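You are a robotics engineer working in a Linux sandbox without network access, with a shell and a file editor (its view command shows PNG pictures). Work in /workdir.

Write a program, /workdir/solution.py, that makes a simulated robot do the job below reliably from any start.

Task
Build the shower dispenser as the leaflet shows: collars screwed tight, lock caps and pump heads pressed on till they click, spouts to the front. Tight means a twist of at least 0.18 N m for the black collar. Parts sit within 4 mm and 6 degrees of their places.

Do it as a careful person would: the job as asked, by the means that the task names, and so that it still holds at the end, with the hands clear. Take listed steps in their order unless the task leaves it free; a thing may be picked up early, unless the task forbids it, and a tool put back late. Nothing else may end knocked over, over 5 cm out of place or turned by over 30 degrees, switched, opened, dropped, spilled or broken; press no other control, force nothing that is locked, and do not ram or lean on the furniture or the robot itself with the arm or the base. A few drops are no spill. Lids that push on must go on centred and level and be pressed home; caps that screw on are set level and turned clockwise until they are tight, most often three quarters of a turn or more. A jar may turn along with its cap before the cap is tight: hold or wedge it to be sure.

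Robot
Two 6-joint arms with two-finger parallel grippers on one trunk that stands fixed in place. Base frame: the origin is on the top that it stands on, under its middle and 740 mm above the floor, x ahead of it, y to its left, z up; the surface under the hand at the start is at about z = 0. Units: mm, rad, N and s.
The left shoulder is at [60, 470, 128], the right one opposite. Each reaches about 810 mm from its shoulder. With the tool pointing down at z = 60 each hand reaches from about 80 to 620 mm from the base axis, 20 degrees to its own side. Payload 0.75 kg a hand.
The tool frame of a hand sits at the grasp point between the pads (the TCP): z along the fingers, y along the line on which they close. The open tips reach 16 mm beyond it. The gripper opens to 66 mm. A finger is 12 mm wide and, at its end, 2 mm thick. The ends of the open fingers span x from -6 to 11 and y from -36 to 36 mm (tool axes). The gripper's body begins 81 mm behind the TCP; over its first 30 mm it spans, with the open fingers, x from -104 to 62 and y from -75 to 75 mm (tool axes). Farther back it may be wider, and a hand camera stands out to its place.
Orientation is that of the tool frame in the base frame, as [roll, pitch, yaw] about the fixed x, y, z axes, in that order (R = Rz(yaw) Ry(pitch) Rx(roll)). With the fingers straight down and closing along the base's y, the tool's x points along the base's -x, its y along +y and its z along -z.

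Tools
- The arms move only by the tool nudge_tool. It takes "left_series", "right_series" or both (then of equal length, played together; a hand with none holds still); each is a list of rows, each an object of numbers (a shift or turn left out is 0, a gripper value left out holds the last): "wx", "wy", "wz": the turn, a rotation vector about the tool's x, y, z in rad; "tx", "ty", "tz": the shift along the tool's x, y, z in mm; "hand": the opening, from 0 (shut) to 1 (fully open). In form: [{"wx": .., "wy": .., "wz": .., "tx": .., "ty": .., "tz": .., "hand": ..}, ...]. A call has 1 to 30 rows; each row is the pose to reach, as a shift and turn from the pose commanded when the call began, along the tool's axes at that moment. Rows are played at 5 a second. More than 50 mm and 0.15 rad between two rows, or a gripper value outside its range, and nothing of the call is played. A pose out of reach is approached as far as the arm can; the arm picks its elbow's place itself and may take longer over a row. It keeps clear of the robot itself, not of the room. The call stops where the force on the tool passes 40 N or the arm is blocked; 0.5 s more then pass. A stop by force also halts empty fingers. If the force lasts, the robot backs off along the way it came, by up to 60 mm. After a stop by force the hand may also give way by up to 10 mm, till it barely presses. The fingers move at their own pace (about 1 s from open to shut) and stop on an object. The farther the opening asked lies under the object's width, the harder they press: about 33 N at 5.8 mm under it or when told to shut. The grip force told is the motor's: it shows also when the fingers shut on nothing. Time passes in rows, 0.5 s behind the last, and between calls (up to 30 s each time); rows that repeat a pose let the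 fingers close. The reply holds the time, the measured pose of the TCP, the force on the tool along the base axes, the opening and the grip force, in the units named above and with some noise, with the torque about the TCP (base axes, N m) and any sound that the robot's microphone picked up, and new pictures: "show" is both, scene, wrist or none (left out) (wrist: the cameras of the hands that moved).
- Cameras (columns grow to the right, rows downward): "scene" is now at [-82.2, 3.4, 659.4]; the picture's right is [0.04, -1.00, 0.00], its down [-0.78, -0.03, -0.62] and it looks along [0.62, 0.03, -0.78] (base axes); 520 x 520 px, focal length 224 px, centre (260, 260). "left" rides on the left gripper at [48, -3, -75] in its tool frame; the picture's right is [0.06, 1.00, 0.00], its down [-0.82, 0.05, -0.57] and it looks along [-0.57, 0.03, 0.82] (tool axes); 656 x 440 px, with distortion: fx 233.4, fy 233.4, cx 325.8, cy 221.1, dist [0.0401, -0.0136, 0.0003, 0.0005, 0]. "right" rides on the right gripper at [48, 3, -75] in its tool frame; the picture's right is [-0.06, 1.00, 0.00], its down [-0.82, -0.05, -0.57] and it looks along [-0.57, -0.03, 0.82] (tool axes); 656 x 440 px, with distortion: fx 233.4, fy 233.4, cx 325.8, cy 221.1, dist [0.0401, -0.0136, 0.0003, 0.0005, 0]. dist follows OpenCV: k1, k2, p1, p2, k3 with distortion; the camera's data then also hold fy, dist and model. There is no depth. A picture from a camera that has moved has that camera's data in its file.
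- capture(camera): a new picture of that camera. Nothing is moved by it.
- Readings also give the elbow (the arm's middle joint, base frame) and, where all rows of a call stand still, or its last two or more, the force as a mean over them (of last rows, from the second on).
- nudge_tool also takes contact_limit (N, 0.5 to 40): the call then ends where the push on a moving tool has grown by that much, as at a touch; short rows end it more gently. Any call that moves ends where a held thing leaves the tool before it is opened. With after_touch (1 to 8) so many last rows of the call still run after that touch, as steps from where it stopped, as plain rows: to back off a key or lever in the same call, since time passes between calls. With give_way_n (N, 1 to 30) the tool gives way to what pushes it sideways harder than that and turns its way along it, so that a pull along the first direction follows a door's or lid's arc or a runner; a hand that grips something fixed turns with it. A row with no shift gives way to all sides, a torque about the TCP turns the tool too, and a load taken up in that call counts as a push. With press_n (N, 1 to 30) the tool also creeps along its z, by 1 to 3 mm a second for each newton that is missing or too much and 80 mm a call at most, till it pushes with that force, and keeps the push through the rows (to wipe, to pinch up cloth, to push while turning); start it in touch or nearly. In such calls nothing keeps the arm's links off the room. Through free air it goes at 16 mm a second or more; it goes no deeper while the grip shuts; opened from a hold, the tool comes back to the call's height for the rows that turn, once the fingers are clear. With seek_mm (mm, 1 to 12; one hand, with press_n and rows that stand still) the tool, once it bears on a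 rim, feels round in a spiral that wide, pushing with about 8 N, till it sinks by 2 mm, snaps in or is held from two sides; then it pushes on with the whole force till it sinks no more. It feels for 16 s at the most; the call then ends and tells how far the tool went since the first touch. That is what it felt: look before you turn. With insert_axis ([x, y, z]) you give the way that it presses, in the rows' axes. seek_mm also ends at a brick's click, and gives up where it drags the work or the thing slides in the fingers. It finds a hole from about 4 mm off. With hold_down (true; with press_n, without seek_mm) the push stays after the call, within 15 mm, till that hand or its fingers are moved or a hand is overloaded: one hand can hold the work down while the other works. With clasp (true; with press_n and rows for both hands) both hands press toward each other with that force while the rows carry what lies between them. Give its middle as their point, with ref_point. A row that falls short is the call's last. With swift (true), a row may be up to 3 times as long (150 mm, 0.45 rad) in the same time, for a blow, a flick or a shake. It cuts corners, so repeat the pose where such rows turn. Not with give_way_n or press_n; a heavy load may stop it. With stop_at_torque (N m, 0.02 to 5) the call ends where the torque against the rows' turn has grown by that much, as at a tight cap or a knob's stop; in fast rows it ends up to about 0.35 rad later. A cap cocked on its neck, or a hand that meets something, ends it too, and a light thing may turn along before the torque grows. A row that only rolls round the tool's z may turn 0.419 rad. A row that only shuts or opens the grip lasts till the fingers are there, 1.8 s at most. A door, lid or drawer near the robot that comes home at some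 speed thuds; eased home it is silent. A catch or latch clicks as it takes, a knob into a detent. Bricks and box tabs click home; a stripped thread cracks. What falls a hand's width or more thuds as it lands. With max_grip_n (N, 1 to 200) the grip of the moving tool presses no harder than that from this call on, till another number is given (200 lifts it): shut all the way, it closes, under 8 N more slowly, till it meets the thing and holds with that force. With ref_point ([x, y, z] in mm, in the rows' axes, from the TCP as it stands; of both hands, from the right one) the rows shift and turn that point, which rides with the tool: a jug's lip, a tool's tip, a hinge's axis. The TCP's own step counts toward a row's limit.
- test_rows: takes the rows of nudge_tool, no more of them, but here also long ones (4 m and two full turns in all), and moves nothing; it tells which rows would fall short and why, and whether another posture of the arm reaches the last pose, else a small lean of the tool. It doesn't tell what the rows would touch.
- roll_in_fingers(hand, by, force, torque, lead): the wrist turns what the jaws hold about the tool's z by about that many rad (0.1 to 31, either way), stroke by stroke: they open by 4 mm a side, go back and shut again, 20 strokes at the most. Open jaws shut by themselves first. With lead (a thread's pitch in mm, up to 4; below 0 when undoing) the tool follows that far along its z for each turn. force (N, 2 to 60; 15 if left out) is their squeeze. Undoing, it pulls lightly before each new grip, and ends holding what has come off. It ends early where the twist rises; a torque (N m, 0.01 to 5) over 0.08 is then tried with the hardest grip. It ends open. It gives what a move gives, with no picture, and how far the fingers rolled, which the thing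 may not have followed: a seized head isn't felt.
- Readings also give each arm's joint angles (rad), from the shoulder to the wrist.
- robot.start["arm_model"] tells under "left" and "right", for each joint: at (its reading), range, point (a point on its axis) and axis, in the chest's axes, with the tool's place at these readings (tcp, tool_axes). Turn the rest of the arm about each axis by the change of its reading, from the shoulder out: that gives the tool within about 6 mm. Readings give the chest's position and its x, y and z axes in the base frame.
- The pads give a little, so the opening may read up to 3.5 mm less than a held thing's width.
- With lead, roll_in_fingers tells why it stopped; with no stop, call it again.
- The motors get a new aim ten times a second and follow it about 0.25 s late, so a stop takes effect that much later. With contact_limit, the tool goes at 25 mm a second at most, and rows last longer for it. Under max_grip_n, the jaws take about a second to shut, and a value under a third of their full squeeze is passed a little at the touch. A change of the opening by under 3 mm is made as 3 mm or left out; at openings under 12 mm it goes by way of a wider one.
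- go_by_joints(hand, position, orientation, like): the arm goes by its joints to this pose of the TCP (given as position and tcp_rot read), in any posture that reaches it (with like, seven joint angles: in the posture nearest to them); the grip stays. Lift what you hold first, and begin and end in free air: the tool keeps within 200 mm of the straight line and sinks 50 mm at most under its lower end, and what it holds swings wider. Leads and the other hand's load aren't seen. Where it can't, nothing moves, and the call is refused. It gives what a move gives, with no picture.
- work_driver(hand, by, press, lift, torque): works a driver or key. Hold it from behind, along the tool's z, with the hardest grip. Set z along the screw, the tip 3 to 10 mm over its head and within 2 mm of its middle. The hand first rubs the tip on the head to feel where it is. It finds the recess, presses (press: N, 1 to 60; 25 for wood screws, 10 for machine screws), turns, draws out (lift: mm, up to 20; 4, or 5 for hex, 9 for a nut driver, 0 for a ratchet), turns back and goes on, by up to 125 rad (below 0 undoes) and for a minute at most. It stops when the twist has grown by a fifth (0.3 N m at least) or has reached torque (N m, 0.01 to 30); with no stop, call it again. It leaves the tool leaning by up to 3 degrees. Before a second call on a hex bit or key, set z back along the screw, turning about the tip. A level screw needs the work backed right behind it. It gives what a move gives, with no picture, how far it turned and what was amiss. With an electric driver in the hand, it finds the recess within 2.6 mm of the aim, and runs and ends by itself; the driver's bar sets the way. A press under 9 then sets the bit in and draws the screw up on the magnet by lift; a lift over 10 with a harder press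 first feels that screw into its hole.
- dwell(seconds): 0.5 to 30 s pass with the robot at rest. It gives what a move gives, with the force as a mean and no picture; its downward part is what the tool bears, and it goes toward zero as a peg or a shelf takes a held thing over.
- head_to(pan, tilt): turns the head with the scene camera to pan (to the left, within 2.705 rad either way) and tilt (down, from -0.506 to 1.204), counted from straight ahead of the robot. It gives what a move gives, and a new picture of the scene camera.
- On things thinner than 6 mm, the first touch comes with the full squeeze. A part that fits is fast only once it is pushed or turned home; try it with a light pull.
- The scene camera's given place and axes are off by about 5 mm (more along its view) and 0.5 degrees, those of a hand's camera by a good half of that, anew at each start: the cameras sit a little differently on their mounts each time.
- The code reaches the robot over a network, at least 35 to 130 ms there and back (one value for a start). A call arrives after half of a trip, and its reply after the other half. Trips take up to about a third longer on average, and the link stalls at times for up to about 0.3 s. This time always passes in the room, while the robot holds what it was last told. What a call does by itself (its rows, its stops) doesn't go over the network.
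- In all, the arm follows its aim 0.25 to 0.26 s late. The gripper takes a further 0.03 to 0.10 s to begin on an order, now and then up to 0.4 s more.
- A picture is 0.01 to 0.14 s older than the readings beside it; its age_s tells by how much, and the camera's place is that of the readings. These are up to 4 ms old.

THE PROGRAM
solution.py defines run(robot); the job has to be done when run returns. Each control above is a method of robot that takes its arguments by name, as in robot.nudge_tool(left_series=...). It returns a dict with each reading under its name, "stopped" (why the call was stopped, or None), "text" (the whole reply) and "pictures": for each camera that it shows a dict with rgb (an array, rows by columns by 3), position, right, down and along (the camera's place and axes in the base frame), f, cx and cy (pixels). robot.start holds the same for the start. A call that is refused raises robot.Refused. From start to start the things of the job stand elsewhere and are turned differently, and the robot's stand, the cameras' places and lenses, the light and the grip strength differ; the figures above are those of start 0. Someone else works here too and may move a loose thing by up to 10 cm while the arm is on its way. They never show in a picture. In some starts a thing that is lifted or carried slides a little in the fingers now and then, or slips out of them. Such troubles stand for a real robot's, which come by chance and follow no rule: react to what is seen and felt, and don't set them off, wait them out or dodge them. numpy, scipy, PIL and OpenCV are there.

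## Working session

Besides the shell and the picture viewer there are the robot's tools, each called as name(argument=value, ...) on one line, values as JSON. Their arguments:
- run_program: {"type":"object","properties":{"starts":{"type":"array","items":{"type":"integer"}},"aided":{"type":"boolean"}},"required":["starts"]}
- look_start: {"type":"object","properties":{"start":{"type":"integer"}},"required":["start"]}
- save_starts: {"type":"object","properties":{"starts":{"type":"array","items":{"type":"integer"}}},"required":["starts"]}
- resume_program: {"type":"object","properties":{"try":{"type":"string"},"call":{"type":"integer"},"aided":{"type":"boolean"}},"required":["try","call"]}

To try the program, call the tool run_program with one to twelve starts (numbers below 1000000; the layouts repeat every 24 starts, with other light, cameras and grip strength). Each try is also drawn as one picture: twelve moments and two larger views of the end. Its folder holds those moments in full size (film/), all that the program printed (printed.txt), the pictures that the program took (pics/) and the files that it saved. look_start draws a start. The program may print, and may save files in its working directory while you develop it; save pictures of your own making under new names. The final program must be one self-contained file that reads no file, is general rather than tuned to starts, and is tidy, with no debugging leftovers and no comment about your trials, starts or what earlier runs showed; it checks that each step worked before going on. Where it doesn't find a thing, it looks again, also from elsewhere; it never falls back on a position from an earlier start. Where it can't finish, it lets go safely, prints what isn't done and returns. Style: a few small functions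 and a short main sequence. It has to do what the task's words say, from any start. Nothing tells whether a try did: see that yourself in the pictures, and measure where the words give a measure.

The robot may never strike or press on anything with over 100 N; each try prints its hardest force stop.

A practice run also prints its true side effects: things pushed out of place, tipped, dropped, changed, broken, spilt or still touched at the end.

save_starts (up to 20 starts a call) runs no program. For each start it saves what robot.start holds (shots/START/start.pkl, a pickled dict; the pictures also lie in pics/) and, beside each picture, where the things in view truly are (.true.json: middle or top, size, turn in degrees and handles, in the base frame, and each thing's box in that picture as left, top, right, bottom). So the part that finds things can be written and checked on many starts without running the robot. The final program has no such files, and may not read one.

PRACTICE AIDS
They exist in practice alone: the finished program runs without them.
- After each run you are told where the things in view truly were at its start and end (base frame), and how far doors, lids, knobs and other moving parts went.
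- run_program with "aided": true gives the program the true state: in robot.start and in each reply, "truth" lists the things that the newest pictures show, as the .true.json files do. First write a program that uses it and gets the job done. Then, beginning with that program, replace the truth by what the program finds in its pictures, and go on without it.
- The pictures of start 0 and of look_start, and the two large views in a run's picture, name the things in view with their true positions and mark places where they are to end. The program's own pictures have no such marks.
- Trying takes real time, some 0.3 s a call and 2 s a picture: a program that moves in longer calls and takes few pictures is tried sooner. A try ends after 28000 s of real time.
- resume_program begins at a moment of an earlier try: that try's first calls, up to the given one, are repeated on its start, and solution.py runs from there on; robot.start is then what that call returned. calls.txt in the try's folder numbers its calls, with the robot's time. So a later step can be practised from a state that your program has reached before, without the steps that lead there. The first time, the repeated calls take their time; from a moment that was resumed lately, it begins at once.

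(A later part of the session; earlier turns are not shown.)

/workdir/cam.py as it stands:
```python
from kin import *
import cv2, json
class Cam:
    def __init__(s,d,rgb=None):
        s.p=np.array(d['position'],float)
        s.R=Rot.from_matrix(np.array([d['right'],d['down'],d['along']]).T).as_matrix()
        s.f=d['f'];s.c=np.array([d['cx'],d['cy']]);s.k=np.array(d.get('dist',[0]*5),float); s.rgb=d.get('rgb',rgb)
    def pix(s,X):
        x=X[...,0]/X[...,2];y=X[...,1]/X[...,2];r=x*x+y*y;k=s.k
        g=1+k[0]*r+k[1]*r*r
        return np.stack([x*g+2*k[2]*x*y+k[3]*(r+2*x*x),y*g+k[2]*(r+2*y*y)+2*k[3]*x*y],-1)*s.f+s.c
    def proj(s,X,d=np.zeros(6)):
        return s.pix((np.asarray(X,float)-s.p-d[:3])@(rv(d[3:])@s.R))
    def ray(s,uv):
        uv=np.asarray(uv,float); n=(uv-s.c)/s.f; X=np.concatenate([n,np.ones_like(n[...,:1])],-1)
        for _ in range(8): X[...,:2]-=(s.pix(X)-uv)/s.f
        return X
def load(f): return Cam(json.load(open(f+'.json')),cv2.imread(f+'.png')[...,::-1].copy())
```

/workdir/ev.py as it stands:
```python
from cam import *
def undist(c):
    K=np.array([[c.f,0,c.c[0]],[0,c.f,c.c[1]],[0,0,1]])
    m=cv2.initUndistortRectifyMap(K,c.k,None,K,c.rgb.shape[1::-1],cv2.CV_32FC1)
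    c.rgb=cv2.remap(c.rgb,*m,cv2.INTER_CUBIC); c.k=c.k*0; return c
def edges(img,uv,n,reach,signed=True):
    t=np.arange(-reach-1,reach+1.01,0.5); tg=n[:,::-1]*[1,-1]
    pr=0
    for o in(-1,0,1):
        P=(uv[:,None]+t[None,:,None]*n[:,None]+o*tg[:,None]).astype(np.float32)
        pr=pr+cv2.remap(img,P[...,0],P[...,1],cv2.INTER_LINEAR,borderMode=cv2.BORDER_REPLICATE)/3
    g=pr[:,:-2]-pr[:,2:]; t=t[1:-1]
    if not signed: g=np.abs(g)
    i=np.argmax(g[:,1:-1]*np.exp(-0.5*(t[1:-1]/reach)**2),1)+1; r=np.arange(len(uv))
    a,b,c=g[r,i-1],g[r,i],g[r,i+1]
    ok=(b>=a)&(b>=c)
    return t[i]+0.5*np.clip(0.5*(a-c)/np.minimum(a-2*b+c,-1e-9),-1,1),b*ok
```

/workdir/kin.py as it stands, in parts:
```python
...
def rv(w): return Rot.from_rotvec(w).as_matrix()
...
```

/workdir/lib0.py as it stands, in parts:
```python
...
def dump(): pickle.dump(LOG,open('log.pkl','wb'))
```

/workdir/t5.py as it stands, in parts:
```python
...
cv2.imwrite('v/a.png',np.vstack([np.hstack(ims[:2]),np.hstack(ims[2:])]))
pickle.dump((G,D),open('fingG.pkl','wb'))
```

View /workdir/v/a.png

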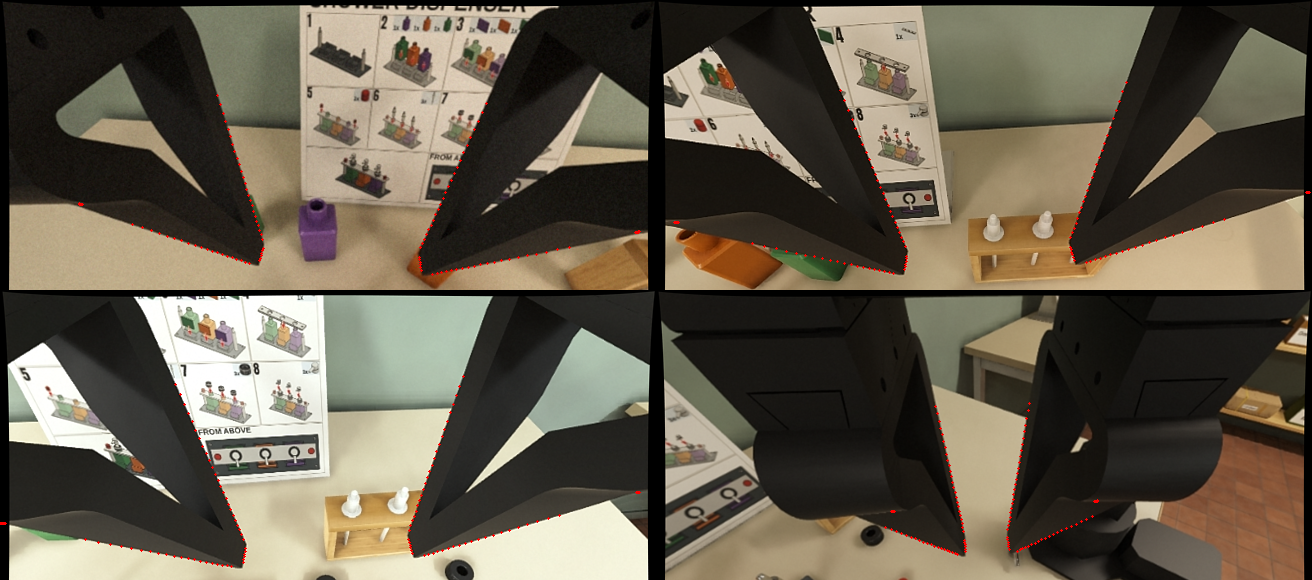

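```bash
cd /workdir; cat > bm.py <<'E'
from ev import *
from scipy.optimize import least_squares
NOM={'left':(np.array([47.7,-3.1,-75.3]),rv([-0.4902,-0.4616,1.4601])),'right':(np.array([47.7,3.1,-75.3]),rv([-0.4691,-0.4982,1.5746]))}
FG,FD=pickle.load(open('fingG.pkl','rb'))
def box(x0,x1,y0,y1,z0,z1): return np.array([[x,y,z] for z in(z0,z1) for x,y in[(x0,y0),(x1,y0),(x1,y1),(x0,y1)]],float)
def cyl(x,y,r,z0,z1,n=24):
    a=np.arange(n)*2*np.pi/n
    return np.array([[x+r*np.cos(t),y+r*np.sin(t),z] for z in(z0,z1) for t in a])
def fmask(c,side,key,w):
    d=FD[key];k=Cam.__new__(Cam);k.__dict__=dict(c.__dict__);k.p,k.R=NOM[side]
    m=np.zeros((440,656),np.uint8)
    for sg in(1,-1):
        A=np.array([[-1.1,0,16],[8.6,0,16],[8.6,2,16],[18.6,24.3,-34.6],[-31,7,-62],[-31,30,-62],[0,30,-66]])
        B=np.array([[24.5,y,-44] for y in(7,27)]+[[26,y,-54] for y in(7,27)]+[[-20,y,-64] for y in(7,27)])
        for Q in(A,B): cv2.fillConvexPoly(m,cv2.convexHull(np.clip(k.proj((Q+[0,w/2,0])*[1,sg,1],d),-3000,3000).astype(np.int32)),1)
    m=cv2.dilate(m,np.ones((9,9),np.uint8)); m[:8]=1;m[-8:]=1;m[:,:10]=1;m[:,-10:]=1
    return m
NAMES='xf xb hy T pw pz pitch py pr shz pinr pinz pd'.split()
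PAR=np.array([-52.1,43.5,145,5,29,30.8,77.5,123.7,7,84.7,3.5,102,29.])
def solids(P):
    g=type('o',(),dict(zip(NAMES,P)))
    S=[box(g.xf,g.xb,-g.hy,g.hy,0,g.T)]+[box(-g.pd,g.pd,y-g.pw,y+g.pw,g.T,g.pz) for y in(g.pitch,0,-g.pitch)]
    for y in(g.py,-g.py): S+=[cyl(0,y,g.pr,g.T,g.shz),cyl(0,y,g.pinr,g.shz,g.pinz)]
    return S
def sample(c,d,S,mask,rims=True,step=5):
    """returns list of (solid,i,j,t,sign) samples"""
    UV=[c.proj(s,d) for s in S]; out=[]
    H=[cv2.convexHull(u.astype(np.float32),returnPoints=False)[:,0] for u in UV]
    ok=[((s-c.p-d[:3])@(rv(d[3:])@c.R))[:,2].min()>15 for s in S]
    dist=[np.linalg.norm(s.mean(0)[:2]-c.p[:2]) for s in S]
    for k,(u,h) in enumerate(zip(UV,H)):
        if not ok[k]: continue
        ed=[(a,b,'sil') for a,b in zip(h,np.roll(h,-1))]
        if 1<=k<=3 and rims: ed+=[(4+i,4+(i+1)%4,'rim') for i in range(4)]
        for a,b,kind in ed:
            L=np.linalg.norm(u[b]-u[a]);n=int(L/step)
            if n<2: continue
            tg=(u[b]-u[a])/L;nr=np.array([tg[1],-tg[0]])
            cen=u.mean(0) if kind=='sil' else u[4:].mean(0)
            if nr@(u[a]-cen)<0: nr=-nr
            for t in (np.arange(n)+.5)/n:
                X=S[k][a]+t*(S[k][b]-S[k][a]);p=c.proj(X,d)
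                if not(0<=p[0]<655 and 0<=p[1]<439) or mask[int(p[1]),int(p[0])]: continue
                ins=[j for j in range(len(S)) if j!=k and ok[j] and cv2.pointPolygonTest(UV[j][H[j]].astype(np.float32),tuple(map(float,p)),True)>-2]
                if kind=='sil':
                    if k<4 and ins: continue
                    if k>=4 and [j for j in ins if j>0]: continue
                    out.append((k,a,b,t,nr,1 if k<4 else 0))
                else:
                    if [j for j in ins if j>3] or 0 not in ins or cv2.pointPolygonTest(UV[0][H[0]].astype(np.float32),tuple(map(float,p)),True)<3: continue
                    out.append((k,a,b,t,nr,-1))
    return out
def points(S,sm): return np.array([S[k][a]+t*(S[k][b]-S[k][a]) for k,a,b,t,_,_ in sm])
def meas(v,d,S,reach):
    sm=sample(v['c'],d,S,v['mask'],rims=reach<5)
    if len(sm)<10: return None
    uv=v['c'].proj(points(S,sm),d);n=np.array([s[4] for s in sm]);pol=np.array([s[5] for s in sm])
    off=np.zeros(len(sm));st=off.copy()
    for p,img,sg in[(1,v['img'],True),(-1,-v['img'],True),(0,v['img'],False)]:
        i=pol==p
        if i.any(): off[i],st[i]=edges(img,uv[i],n[i],reach,sg)
    w=np.where(pol==1,1.*(st>1.0),np.where(pol==-1,.5*(st>.15),.5*(st>.3)*(reach<5)))
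    return sm,uv+off[:,None]*n,n,w
def fitview(v,S,reaches,sig=np.array([10,10,10,.06,.06,.06])):
    for reach in reaches:
        m=meas(v,v['d'],S,reach)
        if m is None: v['n']=0; return
        X=points(S,m[0])
        s=least_squares(lambda d:np.r_[((v['c'].proj(X,d)-m[1])*m[2]).sum(1)*m[3]/(reach/8),d/sig],v['d'],loss='cauchy',x_scale=sig)
        v['d']=s.x
    r=((v['c'].proj(X,v['d'])-m[1])*m[2]).sum(1);v['n']=int(((m[3]>0)&(np.abs(r)<1)).sum());v['N']=len(r);v['rms']=np.median(np.abs(r[m[3]>0]))
    Jm=s.jac;v['cov']=np.linalg.inv(Jm.T@Jm)
def draw(v,S):
    im=(255*(v['c'].rgb/255.)**.6).astype(np.uint8);im[v['mask']>0,2]=90
    sm=sample(v['c'],v['d'],S,v['mask'])
    if sm:
        for u in v['c'].proj(points(S,sm),v['d']): im[int(round(u[1])),int(round(u[0]))]=(255,0,0)
    return im[::-1,::-1,::-1]
E
cat > t6.py <<'E'
from bm import *
V=[]
for run,s in[('004_start0',0),('005_start0',0),('005_start6',6)]:
    for e in pickle.load(open(f'runs/{run}/log.pkl','rb')):
        h=e['side'];r=e['rep']
        if h in r.get('pictures',{}) and e['tag'] in('view','base','post'):
            c=undist(Cam(r['pictures'][h]));c.p=c.p-[340,0,0]
            V.append(dict(c=c,key=(s,h),rep={k:x for k,x in r.items() if k!='pictures'},img=-np.sqrt(c.rgb.astype(np.float32).mean(2)),mask=fmask(c,h,(s,h),r[h+'_width']),d=np.zeros(6),run=run))
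S=solids(PAR)
for v in V:
    fitview(v,S,[30,20,12,6,3,3])
    print(v['key'],v['c'].p,v['d']*[1,1,1,57.3,57.3,57.3],v['n'],v.get('N'),round(v.get('rms',0),2))
pickle.dump(V,open('baseV.pkl','wb'))
ims=[draw(V[i],S) for i in(1,10,18,24,40,52)]
cv2.imwrite('v/a.png',np.vstack([np.hstack(ims[:3]),np.hstack(ims[3:])]))
E
time python3 t6.py
```

```text
(0, 'right') [-57.2 -55.1 268.9] [ 6.44  1.48 -4.35 -1.82 -0.73  0.26] 259 349 0.36
(0, 'right') [-57.   -0.6 197. ] [-10.57   0.16  -1.16  -2.01  -0.77   0.41] 157 314 0.26
(0, 'right') [-114.7    3.8  119.1] [ 8.17 -0.29  1.55 -1.98 -0.7   0.81] 188 207 0.14
(0, 'right') [ -96.9 -117.5  196.9] [ 5.11  3.9  -2.95 -1.92 -1.42  0.87] 183 220 0.2
(0, 'right') [-57.9  -5.1 279.5] [  6.35   0.55 -11.01  -3.33   0.39  -0.14] 231 327 0.35
(0, 'right') [-66.    7.5 270.1] [ 4.45 -1.4  -3.3  -1.56 -0.96 -0.25] 233 317 0.33
(0, 'right') [ -65.  -107.5  260.2] [ 4.99  2.91 -4.43 -1.83 -1.06  0.54] 278 339 0.35
(0, 'right') [-88.7 -56.9 230. ] [-5.78  1.9  -0.56 -2.01  0.5   0.55] 97 224 0.29
(0, 'right') [ -2.9 -51.1 268.2] [ 3.68  1.89 -6.27 -2.47 -0.27  0.15] 272 320 0.32
(0, 'right') [-104.7  -48.6  239.6] [ 5.15  1.14 -3.94 -1.87 -1.34  0.23] 250 302 0.35
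(0, 'right') [-19.4 -84.4 269.3] [ 2.22 -0.1  -2.66 -1.81 -1.24  0.08] 203 215 0.17
(0, 'right') [  12.9 -102.4  269.3] [ 4.55 -1.71 -1.46 -1.64 -1.03  0.14] 231 257 0.28
(0, 'right') [-14.9 -22.  265.2] [ 2.54  5.97 -5.49 -2.56 -1.18  0.2 ] 185 231 0.24
(0, 'right') [ 19.4  -6.7 264.1] [10.42 14.86 38.75  0.02  0.43 -0.49] 73 209 0.25
(0, 'right') [-19.   30.4 266.9] [ 2.59 22.92 43.13 -0.63  0.92 -0.07] 102 224 0.16
(0, 'right') [-220.6 -113.8  266.8] [14.51  7.67 -4.05 -2.01 -1.01  0.58] 170 175 0.06
(0, 'right') [-251.4 -181.3  339.7] [14.24  6.83 -4.38 -1.75 -0.95  0.15] 113 125 0.17
(0, 'right') [-169.7   22.   339.5] [13.02  3.45 -5.77 -1.85 -0.77 -0.07] 147 171 0.13
(0, 'left') [-57.7   7.6 290.6] [  9.7   -2.91 -10.23  -1.47  -1.08   2.29] 215 316 0.37
(0, 'left') [-88.8  63.7 226.7] [17.91 -4.77 -4.36  0.55  3.12 -2.56] 56 219 0.91
(0, 'left') [-87.6 -36.  238.8] [  4.35  -2.56 -12.67  -0.87  -1.92   2.26] 174 219 0.26
(0, 'left') [-108.8   20.6  184.6] [  5.45  -0.79 -13.05  -1.16  -2.01   1.82] 176 196 0.13
(0, 'left') [-26.8  22.8 238.7] [-15.46 -17.96  24.6   -1.03  -2.93   2.42] 106 226 0.45
(0, 'left') [-128.1   21.4  207.8] [  6.19  -2.28 -11.11  -1.62  -1.6    1.38] 247 287 0.23
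(0, 'left') [-37.9  -5.8 237.7] [-11.82 -31.11  30.13  -0.48  -1.39   2.14] 133 259 0.16
(0, 'left') [ -3.3 -21.7 236.7] [ -3.37  -1.62 -11.92  -0.69  -2.04   2.13] 249 276 0.22
(0, 'left') [-40.4  54.8 238. ] [ -6.34 -21.27  29.31  -1.05  -1.13   2.13] 148 281 0.24
(0, 'left') [ -8.7  73.8 237.6] [ 1.52 32.06 25.12 -1.44 -0.71  2.03] 123 256 0.3
(0, 'left') [-88.2 146.1 231.8] [ 3.03 -2.63 -4.19 -1.34  2.18  1.79] 80 193 0.35
(0, 'left') [-88.6 -36.1 239.3] [  4.22  -2.69 -11.25  -1.19  -2.19   2.25] 184 226 0.28
(0, 'left') [-49.2 275.  311. ] [  5.18 -11.26 -15.14  -0.6   -2.4    2.15] 57 67 0.11
(0, 'left') [-169.1   90.7  309.3] [  9.27  -5.34 -13.62  -0.89  -1.19   2.1 ] 119 132 0.15
(6, 'right') [-57.9  -4.6 281.2] [-54.16 -14.63  18.2    2.62  -8.52   1.69] 72 192 0.33
(6, 'right') [-61.5   1.  273. ] [  9.39   4.78 -14.61   2.15   0.49   1.53] 229 315 0.34
(6, 'right') [ -62.3 -113.3  266.8] [  5.86   5.07 -16.1    3.01  -0.45   0.97] 261 324 0.33
(6, 'right') [-83.3 -61.1 235.2] [  6.4    3.9  -13.54   2.82  -0.28   0.91] 203 248 0.32
(6, 'right') [  2.7 -56.  268.5] [-4.05 38.39 62.71 -5.3  -2.11 -0.31] 82 238 0.64
(6, 'right') [-102.1  -58.6  242.5] [  7.43   3.67 -13.33   2.2    0.16   1.42] 253 300 0.27
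(6, 'right') [-15.2 -89.1 275. ] [  4.2  -32.4   28.34   2.79   1.74   1.18] 89 181 0.08
(6, 'right') [  17.8 -107.8  275.6] [11.96 55.29 42.94 -9.25  3.36  0.36] 114 244 0.49
(6, 'right') [ -9.8 -27.4 268.9] [14.21 34.82 66.43  3.12  3.96  1.01] 101 223 0.13
(6, 'right') [ 24.  -12.6 267.9] [11.2  17.78 22.29  2.38  2.28  1.14] 114 214 0.27
(6, 'right') [-13.2  25.  272.4] [ 7.04 23.08 35.32  3.43  1.76  1.51] 114 226 0.1
(6, 'right') [-217.1 -117.   273.2] [  8.16   1.49 -13.48   2.17   0.55   0.74] 121 143 0.04
(6, 'right') [-248.9 -182.3  348.9] [ 12.46   7.1  -16.17   2.52   1.04   1.44] 86 88 0.13
(6, 'right') [-164.9   18.   345.9] [  7.57  -1.48 -14.95   2.46   0.48   1.5 ] 159 173 0.12
(6, 'left') [-57.4  11.2 292.3] [ 7.13 -0.7  -2.98 -1.86  0.43  2.13] 215 300 0.35
(6, 'left') [-89.2  68.2 230.2] [ 7.37 -2.66 -3.84 -1.61  0.62  2.58] 208 265 0.32
(6, 'left') [-88.7 -34.5 238.6] [ 6.86 -1.65 -3.15 -1.27  0.48  2.24] 177 221 0.32
(6, 'left') [-111.3   21.5  186.1] [ 7.04 -0.82 -3.43 -1.9   0.44  2.5 ] 169 197 0.14
(6, 'left') [-26.9  24.1 242. ] [ 4.25 -1.05 -3.88 -1.03  0.09  2.38] 241 287 0.27
(6, 'left') [-128.7   22.   210.9] [ 7.7  -2.12 -3.34 -2.1   0.93  2.29] 244 290 0.29
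(6, 'left') [-39.5  -4.4 238.2] [ -5.31 -30.81  40.71  -1.49   0.97   2.48] 126 266 0.15
(6, 'left') [ -4.7 -19.9 238.2] [  17.79 -154.68  -17.15   18.45    1.91    5.83] 85 229 0.6
(6, 'left') [-41.9  56.1 239.3] [ 5.91 -0.69 -5.23 -1.54  0.66  2.44] 237 291 0.38
(6, 'left') [ -9.6  74.6 239.5] [ 3.24  1.71 -6.75 -1.82  0.03  2.45] 254 284 0.29
(6, 'left') [-90.  146.1 233.6] [-9.36 -5.2  -4.63 -1.64  0.91  2.61] 96 210 0.39
(6, 'left') [-89.9 -34.7 240.3] [ 6.06 -0.59 -1.02 -1.72  0.12  2.23] 174 215 0.31
(6, 'left') [-49.3 278.  314. ] [ 7.86 -9.02 -6.84 -1.05  0.57  2.48] 57 65 0.1
(6, 'left') [-169.3   93.9  311.8] [10.89 -4.7  -3.69 -1.26  1.25  2.52] 105 123 0.13
real	0m11.090s
user	0m10.379s
sys	0m0.602s
```

View /workdir/v/a.png

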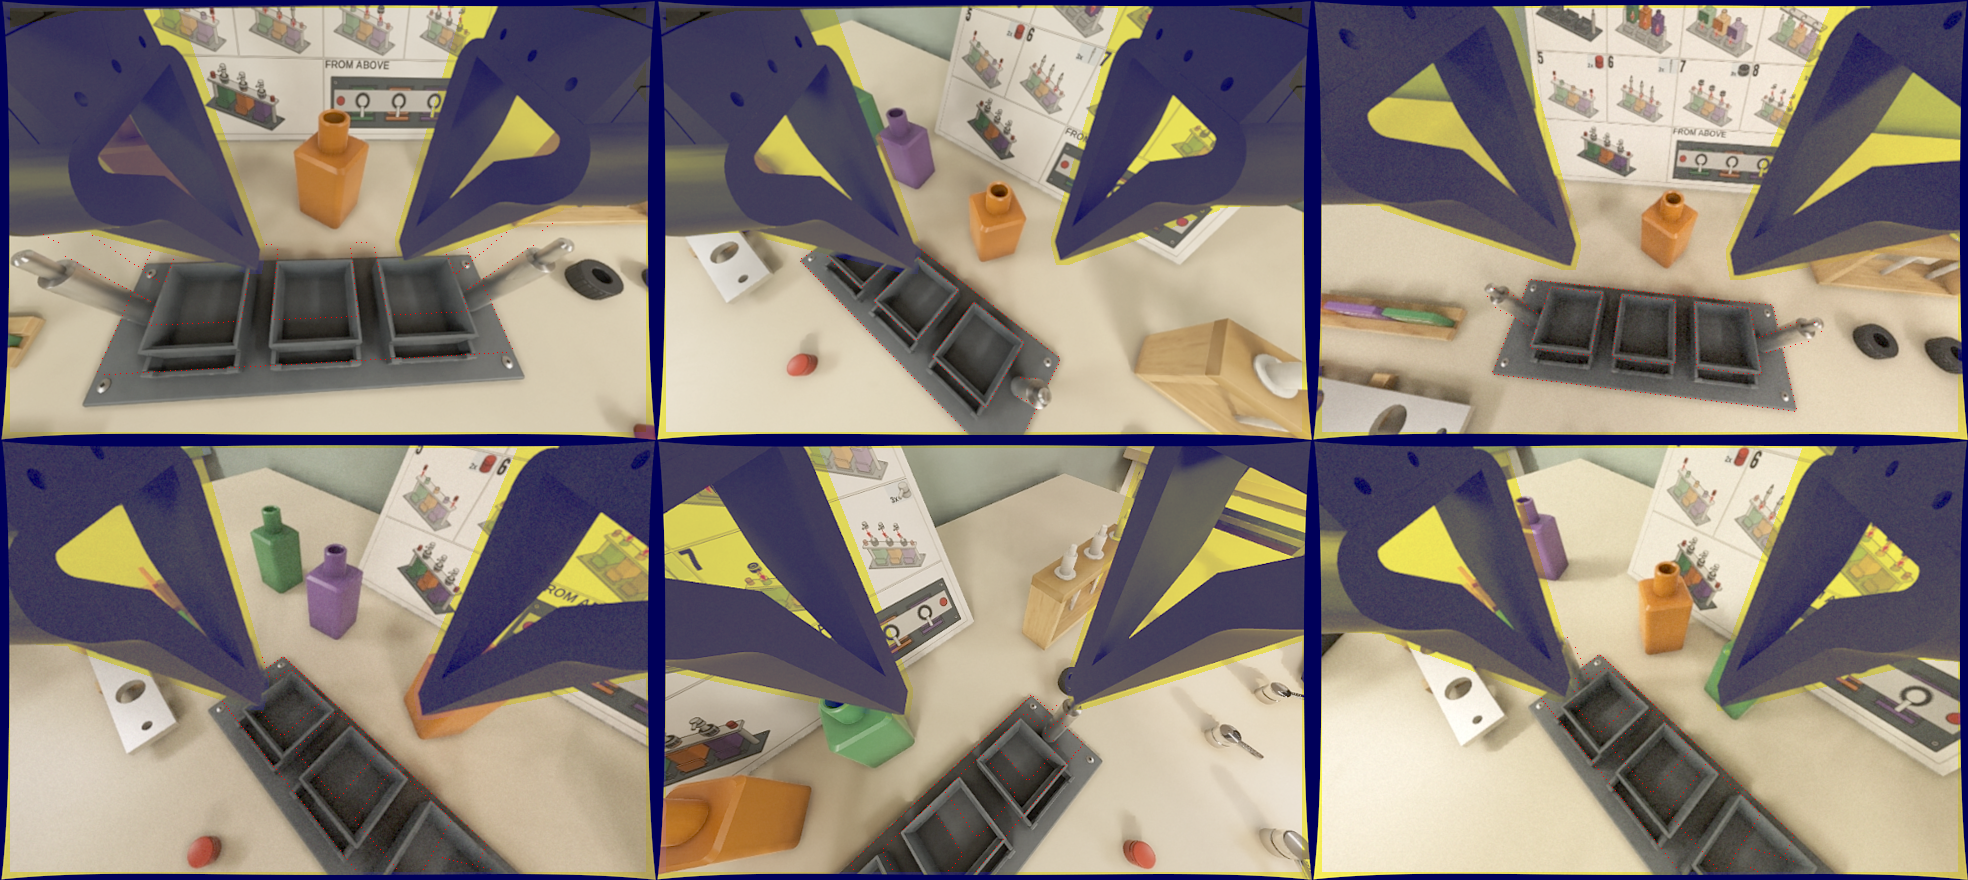

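```bash
cd /workdir; cat > t7.py <<'E'
from bm import *
import bm
V=pickle.load(open('baseV.pkl','rb'))
S=solids(PAR)
for v in V:
    g=v['c'].rgb.astype(np.float32).mean(2); t=np.percentile(g[230:],80)
    fine=v['img']; v['img']=-np.clip((g/t-.42)/.25,0,1)*5; v['d']=np.array([6.,0,-6,0,0,0])
    fitview(v,S,[30,20,12,6]); v['img']=fine; fitview(v,S,[3,3])
from scipy.sparse import lil_matrix
for it in range(3):
    S=solids(PAR); M=[meas(v,v['d'],S,2.5) for v in V]
    def r(x):
        S=solids(x[:len(PAR)]);d=x[len(PAR):].reshape(-1,6)
        return np.r_[np.concatenate([((v['c'].proj(points(S,m[0]),dd)-m[1])*m[2]).sum(1)*m[3]/.3 for v,m,dd in zip(V,M,d)]),(x[2]-145)*100,(x[:len(PAR)]-PAR)/3,(d/[10,10,10,.06,.06,.06]).ravel()]
    x0=np.r_[PAR,np.ravel([v['d'] for v in V])]; n=len(r(x0)); sp=lil_matrix((n,len(x0)),dtype=int); sp[:,:len(PAR)]=1; o=0
    for i,m in enumerate(M): sp[o:o+len(m[0]),len(PAR)+6*i:len(PAR)+6*i+6]=1; o+=len(m[0])
    for i in range(6*len(V)): sp[o+1+len(PAR)+i,len(PAR)+i]=1
    s=least_squares(r,x0,loss='cauchy',jac_sparsity=sp,x_scale='jac',max_nfev=12)
    PAR=s.x[:len(PAR)]
    for v,d in zip(V,s.x[len(PAR):].reshape(-1,6)): v['d']=d
    print(dict(zip(NAMES,PAR.round(2).tolist())),np.median(np.abs(s.fun[s.fun!=0]))*.3)
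S=solids(PAR)
for v in V:
    fitview(v,S,[2.5])
    print(v['key'],v['c'].p,v['d']*[1,1,1,57.3,57.3,57.3],v['n'],v.get('N'),round(v.get('rms',0),2),np.sqrt(np.diag(v['cov']))*[1,1,1,57,57,57])
pickle.dump((PAR,V),open('baseV2.pkl','wb'))
E
time python3 t7.py | cut -c1-170
```

```text
{'xf': -52.24, 'xb': 43.54, 'hy': 144.84, 'T': 4.88, 'pw': 29.28, 'pz': 30.99, 'pitch': 77.41, 'py': 123.75, 'pr': 7.46, 'shz': 85.24, 'pinr': 3.64, 'pinz': 102.02, 'pd':
{'xf': -52.3, 'xb': 43.5, 'hy': 144.76, 'T': 4.87, 'pw': 29.28, 'pz': 30.96, 'pitch': 77.4, 'py': 123.77, 'pr': 7.53, 'shz': 85.58, 'pinr': 3.76, 'pinz': 102.04, 'pd': 29
{'xf': -52.34, 'xb': 43.45, 'hy': 144.72, 'T': 4.84, 'pw': 29.28, 'pz': 30.91, 'pitch': 77.39, 'py': 123.77, 'pr': 7.55, 'shz': 85.77, 'pinr': 3.8, 'pinz': 102.06, 'pd': 
(0, 'right') [-57.2 -55.1 268.9] [ 4.91  2.12 -4.45 -1.96 -1.01  0.25] 289 352 0.17 [0.44 0.29 0.19 0.06 0.1  0.02]
(0, 'right') [-57.   -0.6 197. ] [ 4.47  0.22 -2.   -2.02 -1.25  0.39] 318 377 0.21 [0.15 0.15 0.08 0.04 0.05 0.01]
(0, 'right') [-114.7    3.8  119.1] [-40.38  -1.32   2.93  -2.77  -7.89  -0.53] 50 119 0.14 [0.28 1.51 1.58 0.24 0.41 0.38]
(0, 'right') [ -96.9 -117.5  196.9] [ 4.98  4.73 -2.59 -2.09 -1.38  0.85] 193 215 0.12 [0.51 0.22 0.25 0.06 0.15 0.03]
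(0, 'right') [-57.9  -5.1 279.5] [  4.34   0.5  -11.61  -3.33   0.01  -0.16] 259 325 0.16 [0.53 0.35 0.17 0.06 0.12 0.03]
(0, 'right') [-66.    7.5 270.1] [ 2.89 -1.22 -3.75 -1.61 -1.25 -0.25] 276 315 0.17 [0.49 0.37 0.2  0.07 0.11 0.03]
(0, 'right') [ -65.  -107.5  260.2] [ 3.35  3.84 -4.64 -2.   -1.37  0.51] 294 333 0.2 [0.57 0.32 0.26 0.07 0.13 0.02]
(0, 'right') [-88.7 -56.9 230. ] [ 6.29  1.76 -3.04 -1.97 -1.06  0.57] 228 262 0.13 [0.37 0.27 0.21 0.06 0.1  0.02]
(0, 'right') [ -2.9 -51.1 268.2] [ 3.65  2.55 -6.29 -2.6  -0.24  0.18] 287 320 0.15 [0.4  0.29 0.14 0.06 0.09 0.02]
(0, 'right') [-104.7  -48.6  239.6] [ 5.61  1.59 -4.02 -1.94 -1.18  0.23] 270 298 0.12 [0.33 0.25 0.19 0.05 0.08 0.02]
(0, 'right') [-19.4 -84.4 269.3] [ 2.54  0.14 -2.58 -1.83 -1.14  0.12] 207 216 0.09 [0.61 0.39 0.18 0.08 0.13 0.02]
(0, 'right') [  12.9 -102.4  269.3] [ 4.95 -1.11 -1.53 -1.72 -0.92  0.16] 235 260 0.13 [0.66 0.37 0.23 0.08 0.14 0.03]
(0, 'right') [-14.9 -22.  265.2] [ 3.54  4.89 -4.74 -2.27 -0.93  0.19] 190 231 0.1 [0.67 0.57 0.25 0.13 0.15 0.05]
(0, 'right') [ 19.4  -6.7 264.1] [ 6.77  4.79 -4.84 -2.05 -0.54  0.25] 192 242 0.13 [0.62 0.77 0.49 0.19 0.15 0.07]
(0, 'right') [-19.   30.4 266.9] [ 3.2   1.36 -6.06 -1.99 -0.92 -0.18] 219 250 0.12 [0.76 0.56 0.29 0.13 0.17 0.04]
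(0, 'right') [-220.6 -113.8  266.8] [13.57  6.53 -3.54 -1.84 -1.07  0.67] 167 175 0.05 [0.56 1.73 0.88 0.27 0.16 0.18]
(0, 'right') [-251.4 -181.3  339.7] [12.94  7.37 -5.79 -1.78 -1.18  0.1 ] 107 125 0.17 [1.62 1.41 1.68 0.18 0.28 0.12]
(0, 'right') [-169.7   22.   339.5] [12.93  3.26 -6.42 -1.83 -0.79 -0.09] 147 169 0.1 [1.09 0.84 0.6  0.11 0.2  0.06]
(0, 'left') [-57.7   7.6 290.6] [  6.06  -3.16 -11.02  -1.43  -1.79   2.3 ] 232 315 0.18 [0.86 0.41 0.21 0.07 0.18 0.02]
(0, 'left') [-88.8  63.7 226.7] [  4.33  -3.36 -13.47  -0.76  -2.17   1.97] 234 265 0.13 [0.36 0.24 0.2  0.05 0.1  0.02]
(0, 'left') [-87.6 -36.  238.8] [  3.28  -2.2  -13.36  -0.93  -2.15   2.24] 188 217 0.15 [0.52 0.38 0.21 0.07 0.14 0.03]
(0, 'left') [-108.8   20.6  184.6] [  4.92  -1.99 -12.57  -0.81  -2.06   1.92] 178 193 0.11 [0.35 0.25 0.22 0.05 0.12 0.03]
(0, 'left') [-26.8  22.8 238.7] [  0.86  -2.03 -15.12   0.01  -2.17   2.47] 274 311 0.18 [0.28 0.26 0.12 0.06 0.07 0.02]
(0, 'left') [-128.1   21.4  207.8] [  5.19  -2.58 -11.9   -1.56  -1.88   1.4 ] 250 285 0.14 [0.38 0.28 0.24 0.05 0.12 0.03]
(0, 'left') [-37.9  -5.8 237.7] [  0.36  -1.32 -13.29  -0.6   -2.09   2.05] 259 276 0.12 [0.62 0.32 0.2  0.08 0.16 0.03]
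(0, 'left') [ -3.3 -21.7 236.7] [ -2.73  -1.43 -11.56  -0.81  -1.85   2.14] 259 281 0.15 [0.45 0.36 0.2  0.1  0.11 0.04]
(0, 'left') [-40.4  54.8 238. ] [  4.26  -4.88 -14.31  -0.81  -2.14   2.16] 277 298 0.16 [0.37 0.27 0.15 0.07 0.1  0.02]
(0, 'left') [ -8.7  73.8 237.6] [  1.9   -8.13 -12.86  -0.93  -2.44   2.15] 264 297 0.15 [0.44 0.29 0.18 0.08 0.11 0.03]
(0, 'left') [-88.2 146.1 231.8] [  4.31  -6.25 -13.57  -0.59  -2.46   1.9 ] 185 210 0.15 [0.63 0.26 0.31 0.07 0.17 0.03]
(0, 'left') [-88.6 -36.1 239.3] [  3.84  -1.9  -11.66  -1.33  -2.24   2.23] 192 223 0.17 [0.5  0.42 0.23 0.08 0.13 0.03]
(0, 'left') [-49.2 275.  311. ] [  5.05 -10.31 -15.35  -0.81  -2.38   2.15] 64 67 0.09 [2.33 3.29 2.28 0.68 0.43 0.11]
(0, 'left') [-169.1   90.7  309.3] [  7.12  -6.14 -14.73  -0.78  -1.59   2.13] 121 135 0.13 [1.81 1.02 1.2  0.16 0.37 0.08]
(6, 'right') [-57.9  -4.6 281.2] [  6.48   4.1  -12.27   2.93  -0.47   1.49] 269 321 0.24 [0.48 0.37 0.16 0.07 0.1  0.03]
(6, 'right') [-61.5   1.  273. ] [  6.94   4.71 -15.39   2.15  -0.01   1.52] 267 316 0.24 [0.43 0.33 0.15 0.06 0.1  0.03]
(6, 'right') [ -62.3 -113.3  266.8] [  3.93   5.72 -16.46   2.9   -0.83   0.94] 291 326 0.2 [0.52 0.28 0.25 0.06 0.12 0.03]
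(6, 'right') [-83.3 -61.1 235.2] [  5.83   4.17 -13.93   2.78  -0.38   0.9 ] 231 246 0.18 [0.42 0.28 0.2  0.06 0.11 0.03]
(6, 'right') [  2.7 -56.  268.5] [-23.49  53.63 -20.71  -5.57  -7.44   3.22] 112 323 0.45 [0.72 1.42 0.78 0.32 0.17 0.07]
(6, 'right') [-102.1  -58.6  242.5] [  7.39   3.95 -13.6    2.16   0.19   1.4 ] 276 301 0.13 [0.3  0.24 0.18 0.05 0.08 0.02]
(6, 'right') [-15.2 -89.1 275. ] [  0.8    7.01 -16.67   2.73  -0.76   1.17] 225 235 0.09 [0.6  0.49 0.18 0.11 0.14 0.03]
(6, 'right') [  17.8 -107.8  275.6] [ -0.73   9.02 -16.7    2.6   -0.13   1.18] 251 264 0.14 [0.59 0.41 0.29 0.1  0.13 0.03]
(6, 'right') [ -9.8 -27.4 268.9] [  2.4    0.37 -13.39   2.59  -0.74   1.15] 219 239 0.13 [0.55 0.54 0.21 0.12 0.12 0.04]
(6, 'right') [ 24.  -12.6 267.9] [  0.17  -1.79 -12.46   2.53  -0.44   1.2 ] 218 237 0.11 [0.53 0.58 0.27 0.14 0.12 0.05]
(6, 'right') [-13.2  25.  272.4] [  2.15  -0.83 -10.83   2.73  -0.89   1.49] 226 250 0.08 [0.59 0.53 0.22 0.12 0.13 0.03]
(6, 'right') [-217.1 -117.   273.2] [  6.91   4.88 -12.74   2.2    0.46   0.77] 134 140 0.04 [0.57 2.16 0.99 0.34 0.15 0.23]
(6, 'right') [-248.9 -182.3  348.9] [ 11.23   8.06 -16.45   2.39   0.87   1.39] 85 87 0.13 [2.12 1.95 2.8  0.25 0.43 0.17]
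(6, 'right') [-164.9   18.   345.9] [  6.99  -0.97 -15.79   2.38   0.38   1.48] 163 171 0.07 [0.91 0.76 0.5  0.1  0.16 0.06]
(6, 'left') [-57.4  11.2 292.3] [ 5.23 -0.76 -3.64 -1.86  0.09  2.14] 239 300 0.16 [0.6  0.43 0.18 0.07 0.12 0.03]
(6, 'left') [-89.2  68.2 230.2] [ 6.85 -3.19 -4.25 -1.52  0.53  2.59] 226 262 0.14 [0.39 0.25 0.2  0.05 0.1  0.03]
(6, 'left') [-88.7 -34.5 238.6] [ 6.05 -0.97 -3.67 -1.38  0.33  2.21] 180 220 0.17 [0.5  0.43 0.21 0.08 0.13 0.03]
(6, 'left') [-111.3   21.5  186.1] [-9.58 -3.2  -8.37 -1.37 -3.85  2.61] 70 183 0.29 [0.62 0.51 0.49 0.1  0.21 0.09]
(6, 'left') [-26.9  24.1 242. ] [ 3.81 -1.78 -4.15 -0.88  0.03  2.37] 256 285 0.17 [0.33 0.29 0.12 0.06 0.08 0.03]
(6, 'left') [-128.7   22.   210.9] [ 6.87 -2.15 -3.96 -2.09  0.72  2.3 ] 242 289 0.11 [0.32 0.28 0.21 0.05 0.09 0.03]
(6, 'left') [-39.5  -4.4 238.2] [ 4.75 -2.33 -4.42 -1.51 -0.01  2.41] 249 287 0.13 [0.54 0.41 0.2  0.1  0.13 0.04]
(6, 'left') [ -4.7 -19.9 238.2] [ 7.66 -0.93 -3.39 -1.69  0.5   2.41] 240 282 0.17 [0.51 0.42 0.24 0.11 0.12 0.04]
(6, 'left') [-41.9  56.1 239.3] [ 4.56 -0.53 -5.47 -1.61  0.38  2.43] 258 294 0.17 [0.45 0.28 0.15 0.06 0.11 0.03]
(6, 'left') [ -9.6  74.6 239.5] [ 3.44  1.   -6.37 -1.64  0.11  2.46] 253 283 0.17 [0.53 0.29 0.25 0.08 0.13 0.03]
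(6, 'left') [-90.  146.1 233.6] [ 5.61 -6.03 -6.14 -1.54  0.07  2.64] 183 218 0.12 [0.65 0.24 0.32 0.06 0.17 0.03]
(6, 'left') [-89.9 -34.7 240.3] [ 6.3  -0.16 -1.35 -1.78  0.23  2.22] 181 213 0.14 [0.48 0.4  0.22 0.07 0.12 0.03]
(6, 'left') [-49.3 278.  314. ] [ 7.22 -8.52 -6.81 -1.17  0.51  2.49] 57 65 0.07 [2.96 4.52 3.12 0.91 0.53 0.1 ]
(6, 'left') [-169.3   93.9  311.8] [10.71 -3.87 -4.85 -1.39  1.19  2.46] 104 121 0.12 [2.21 1.05 1.21 0.16 0.43 0.08]
real	0m46.895s
user	0m49.180s
sys	0m0.392s
```

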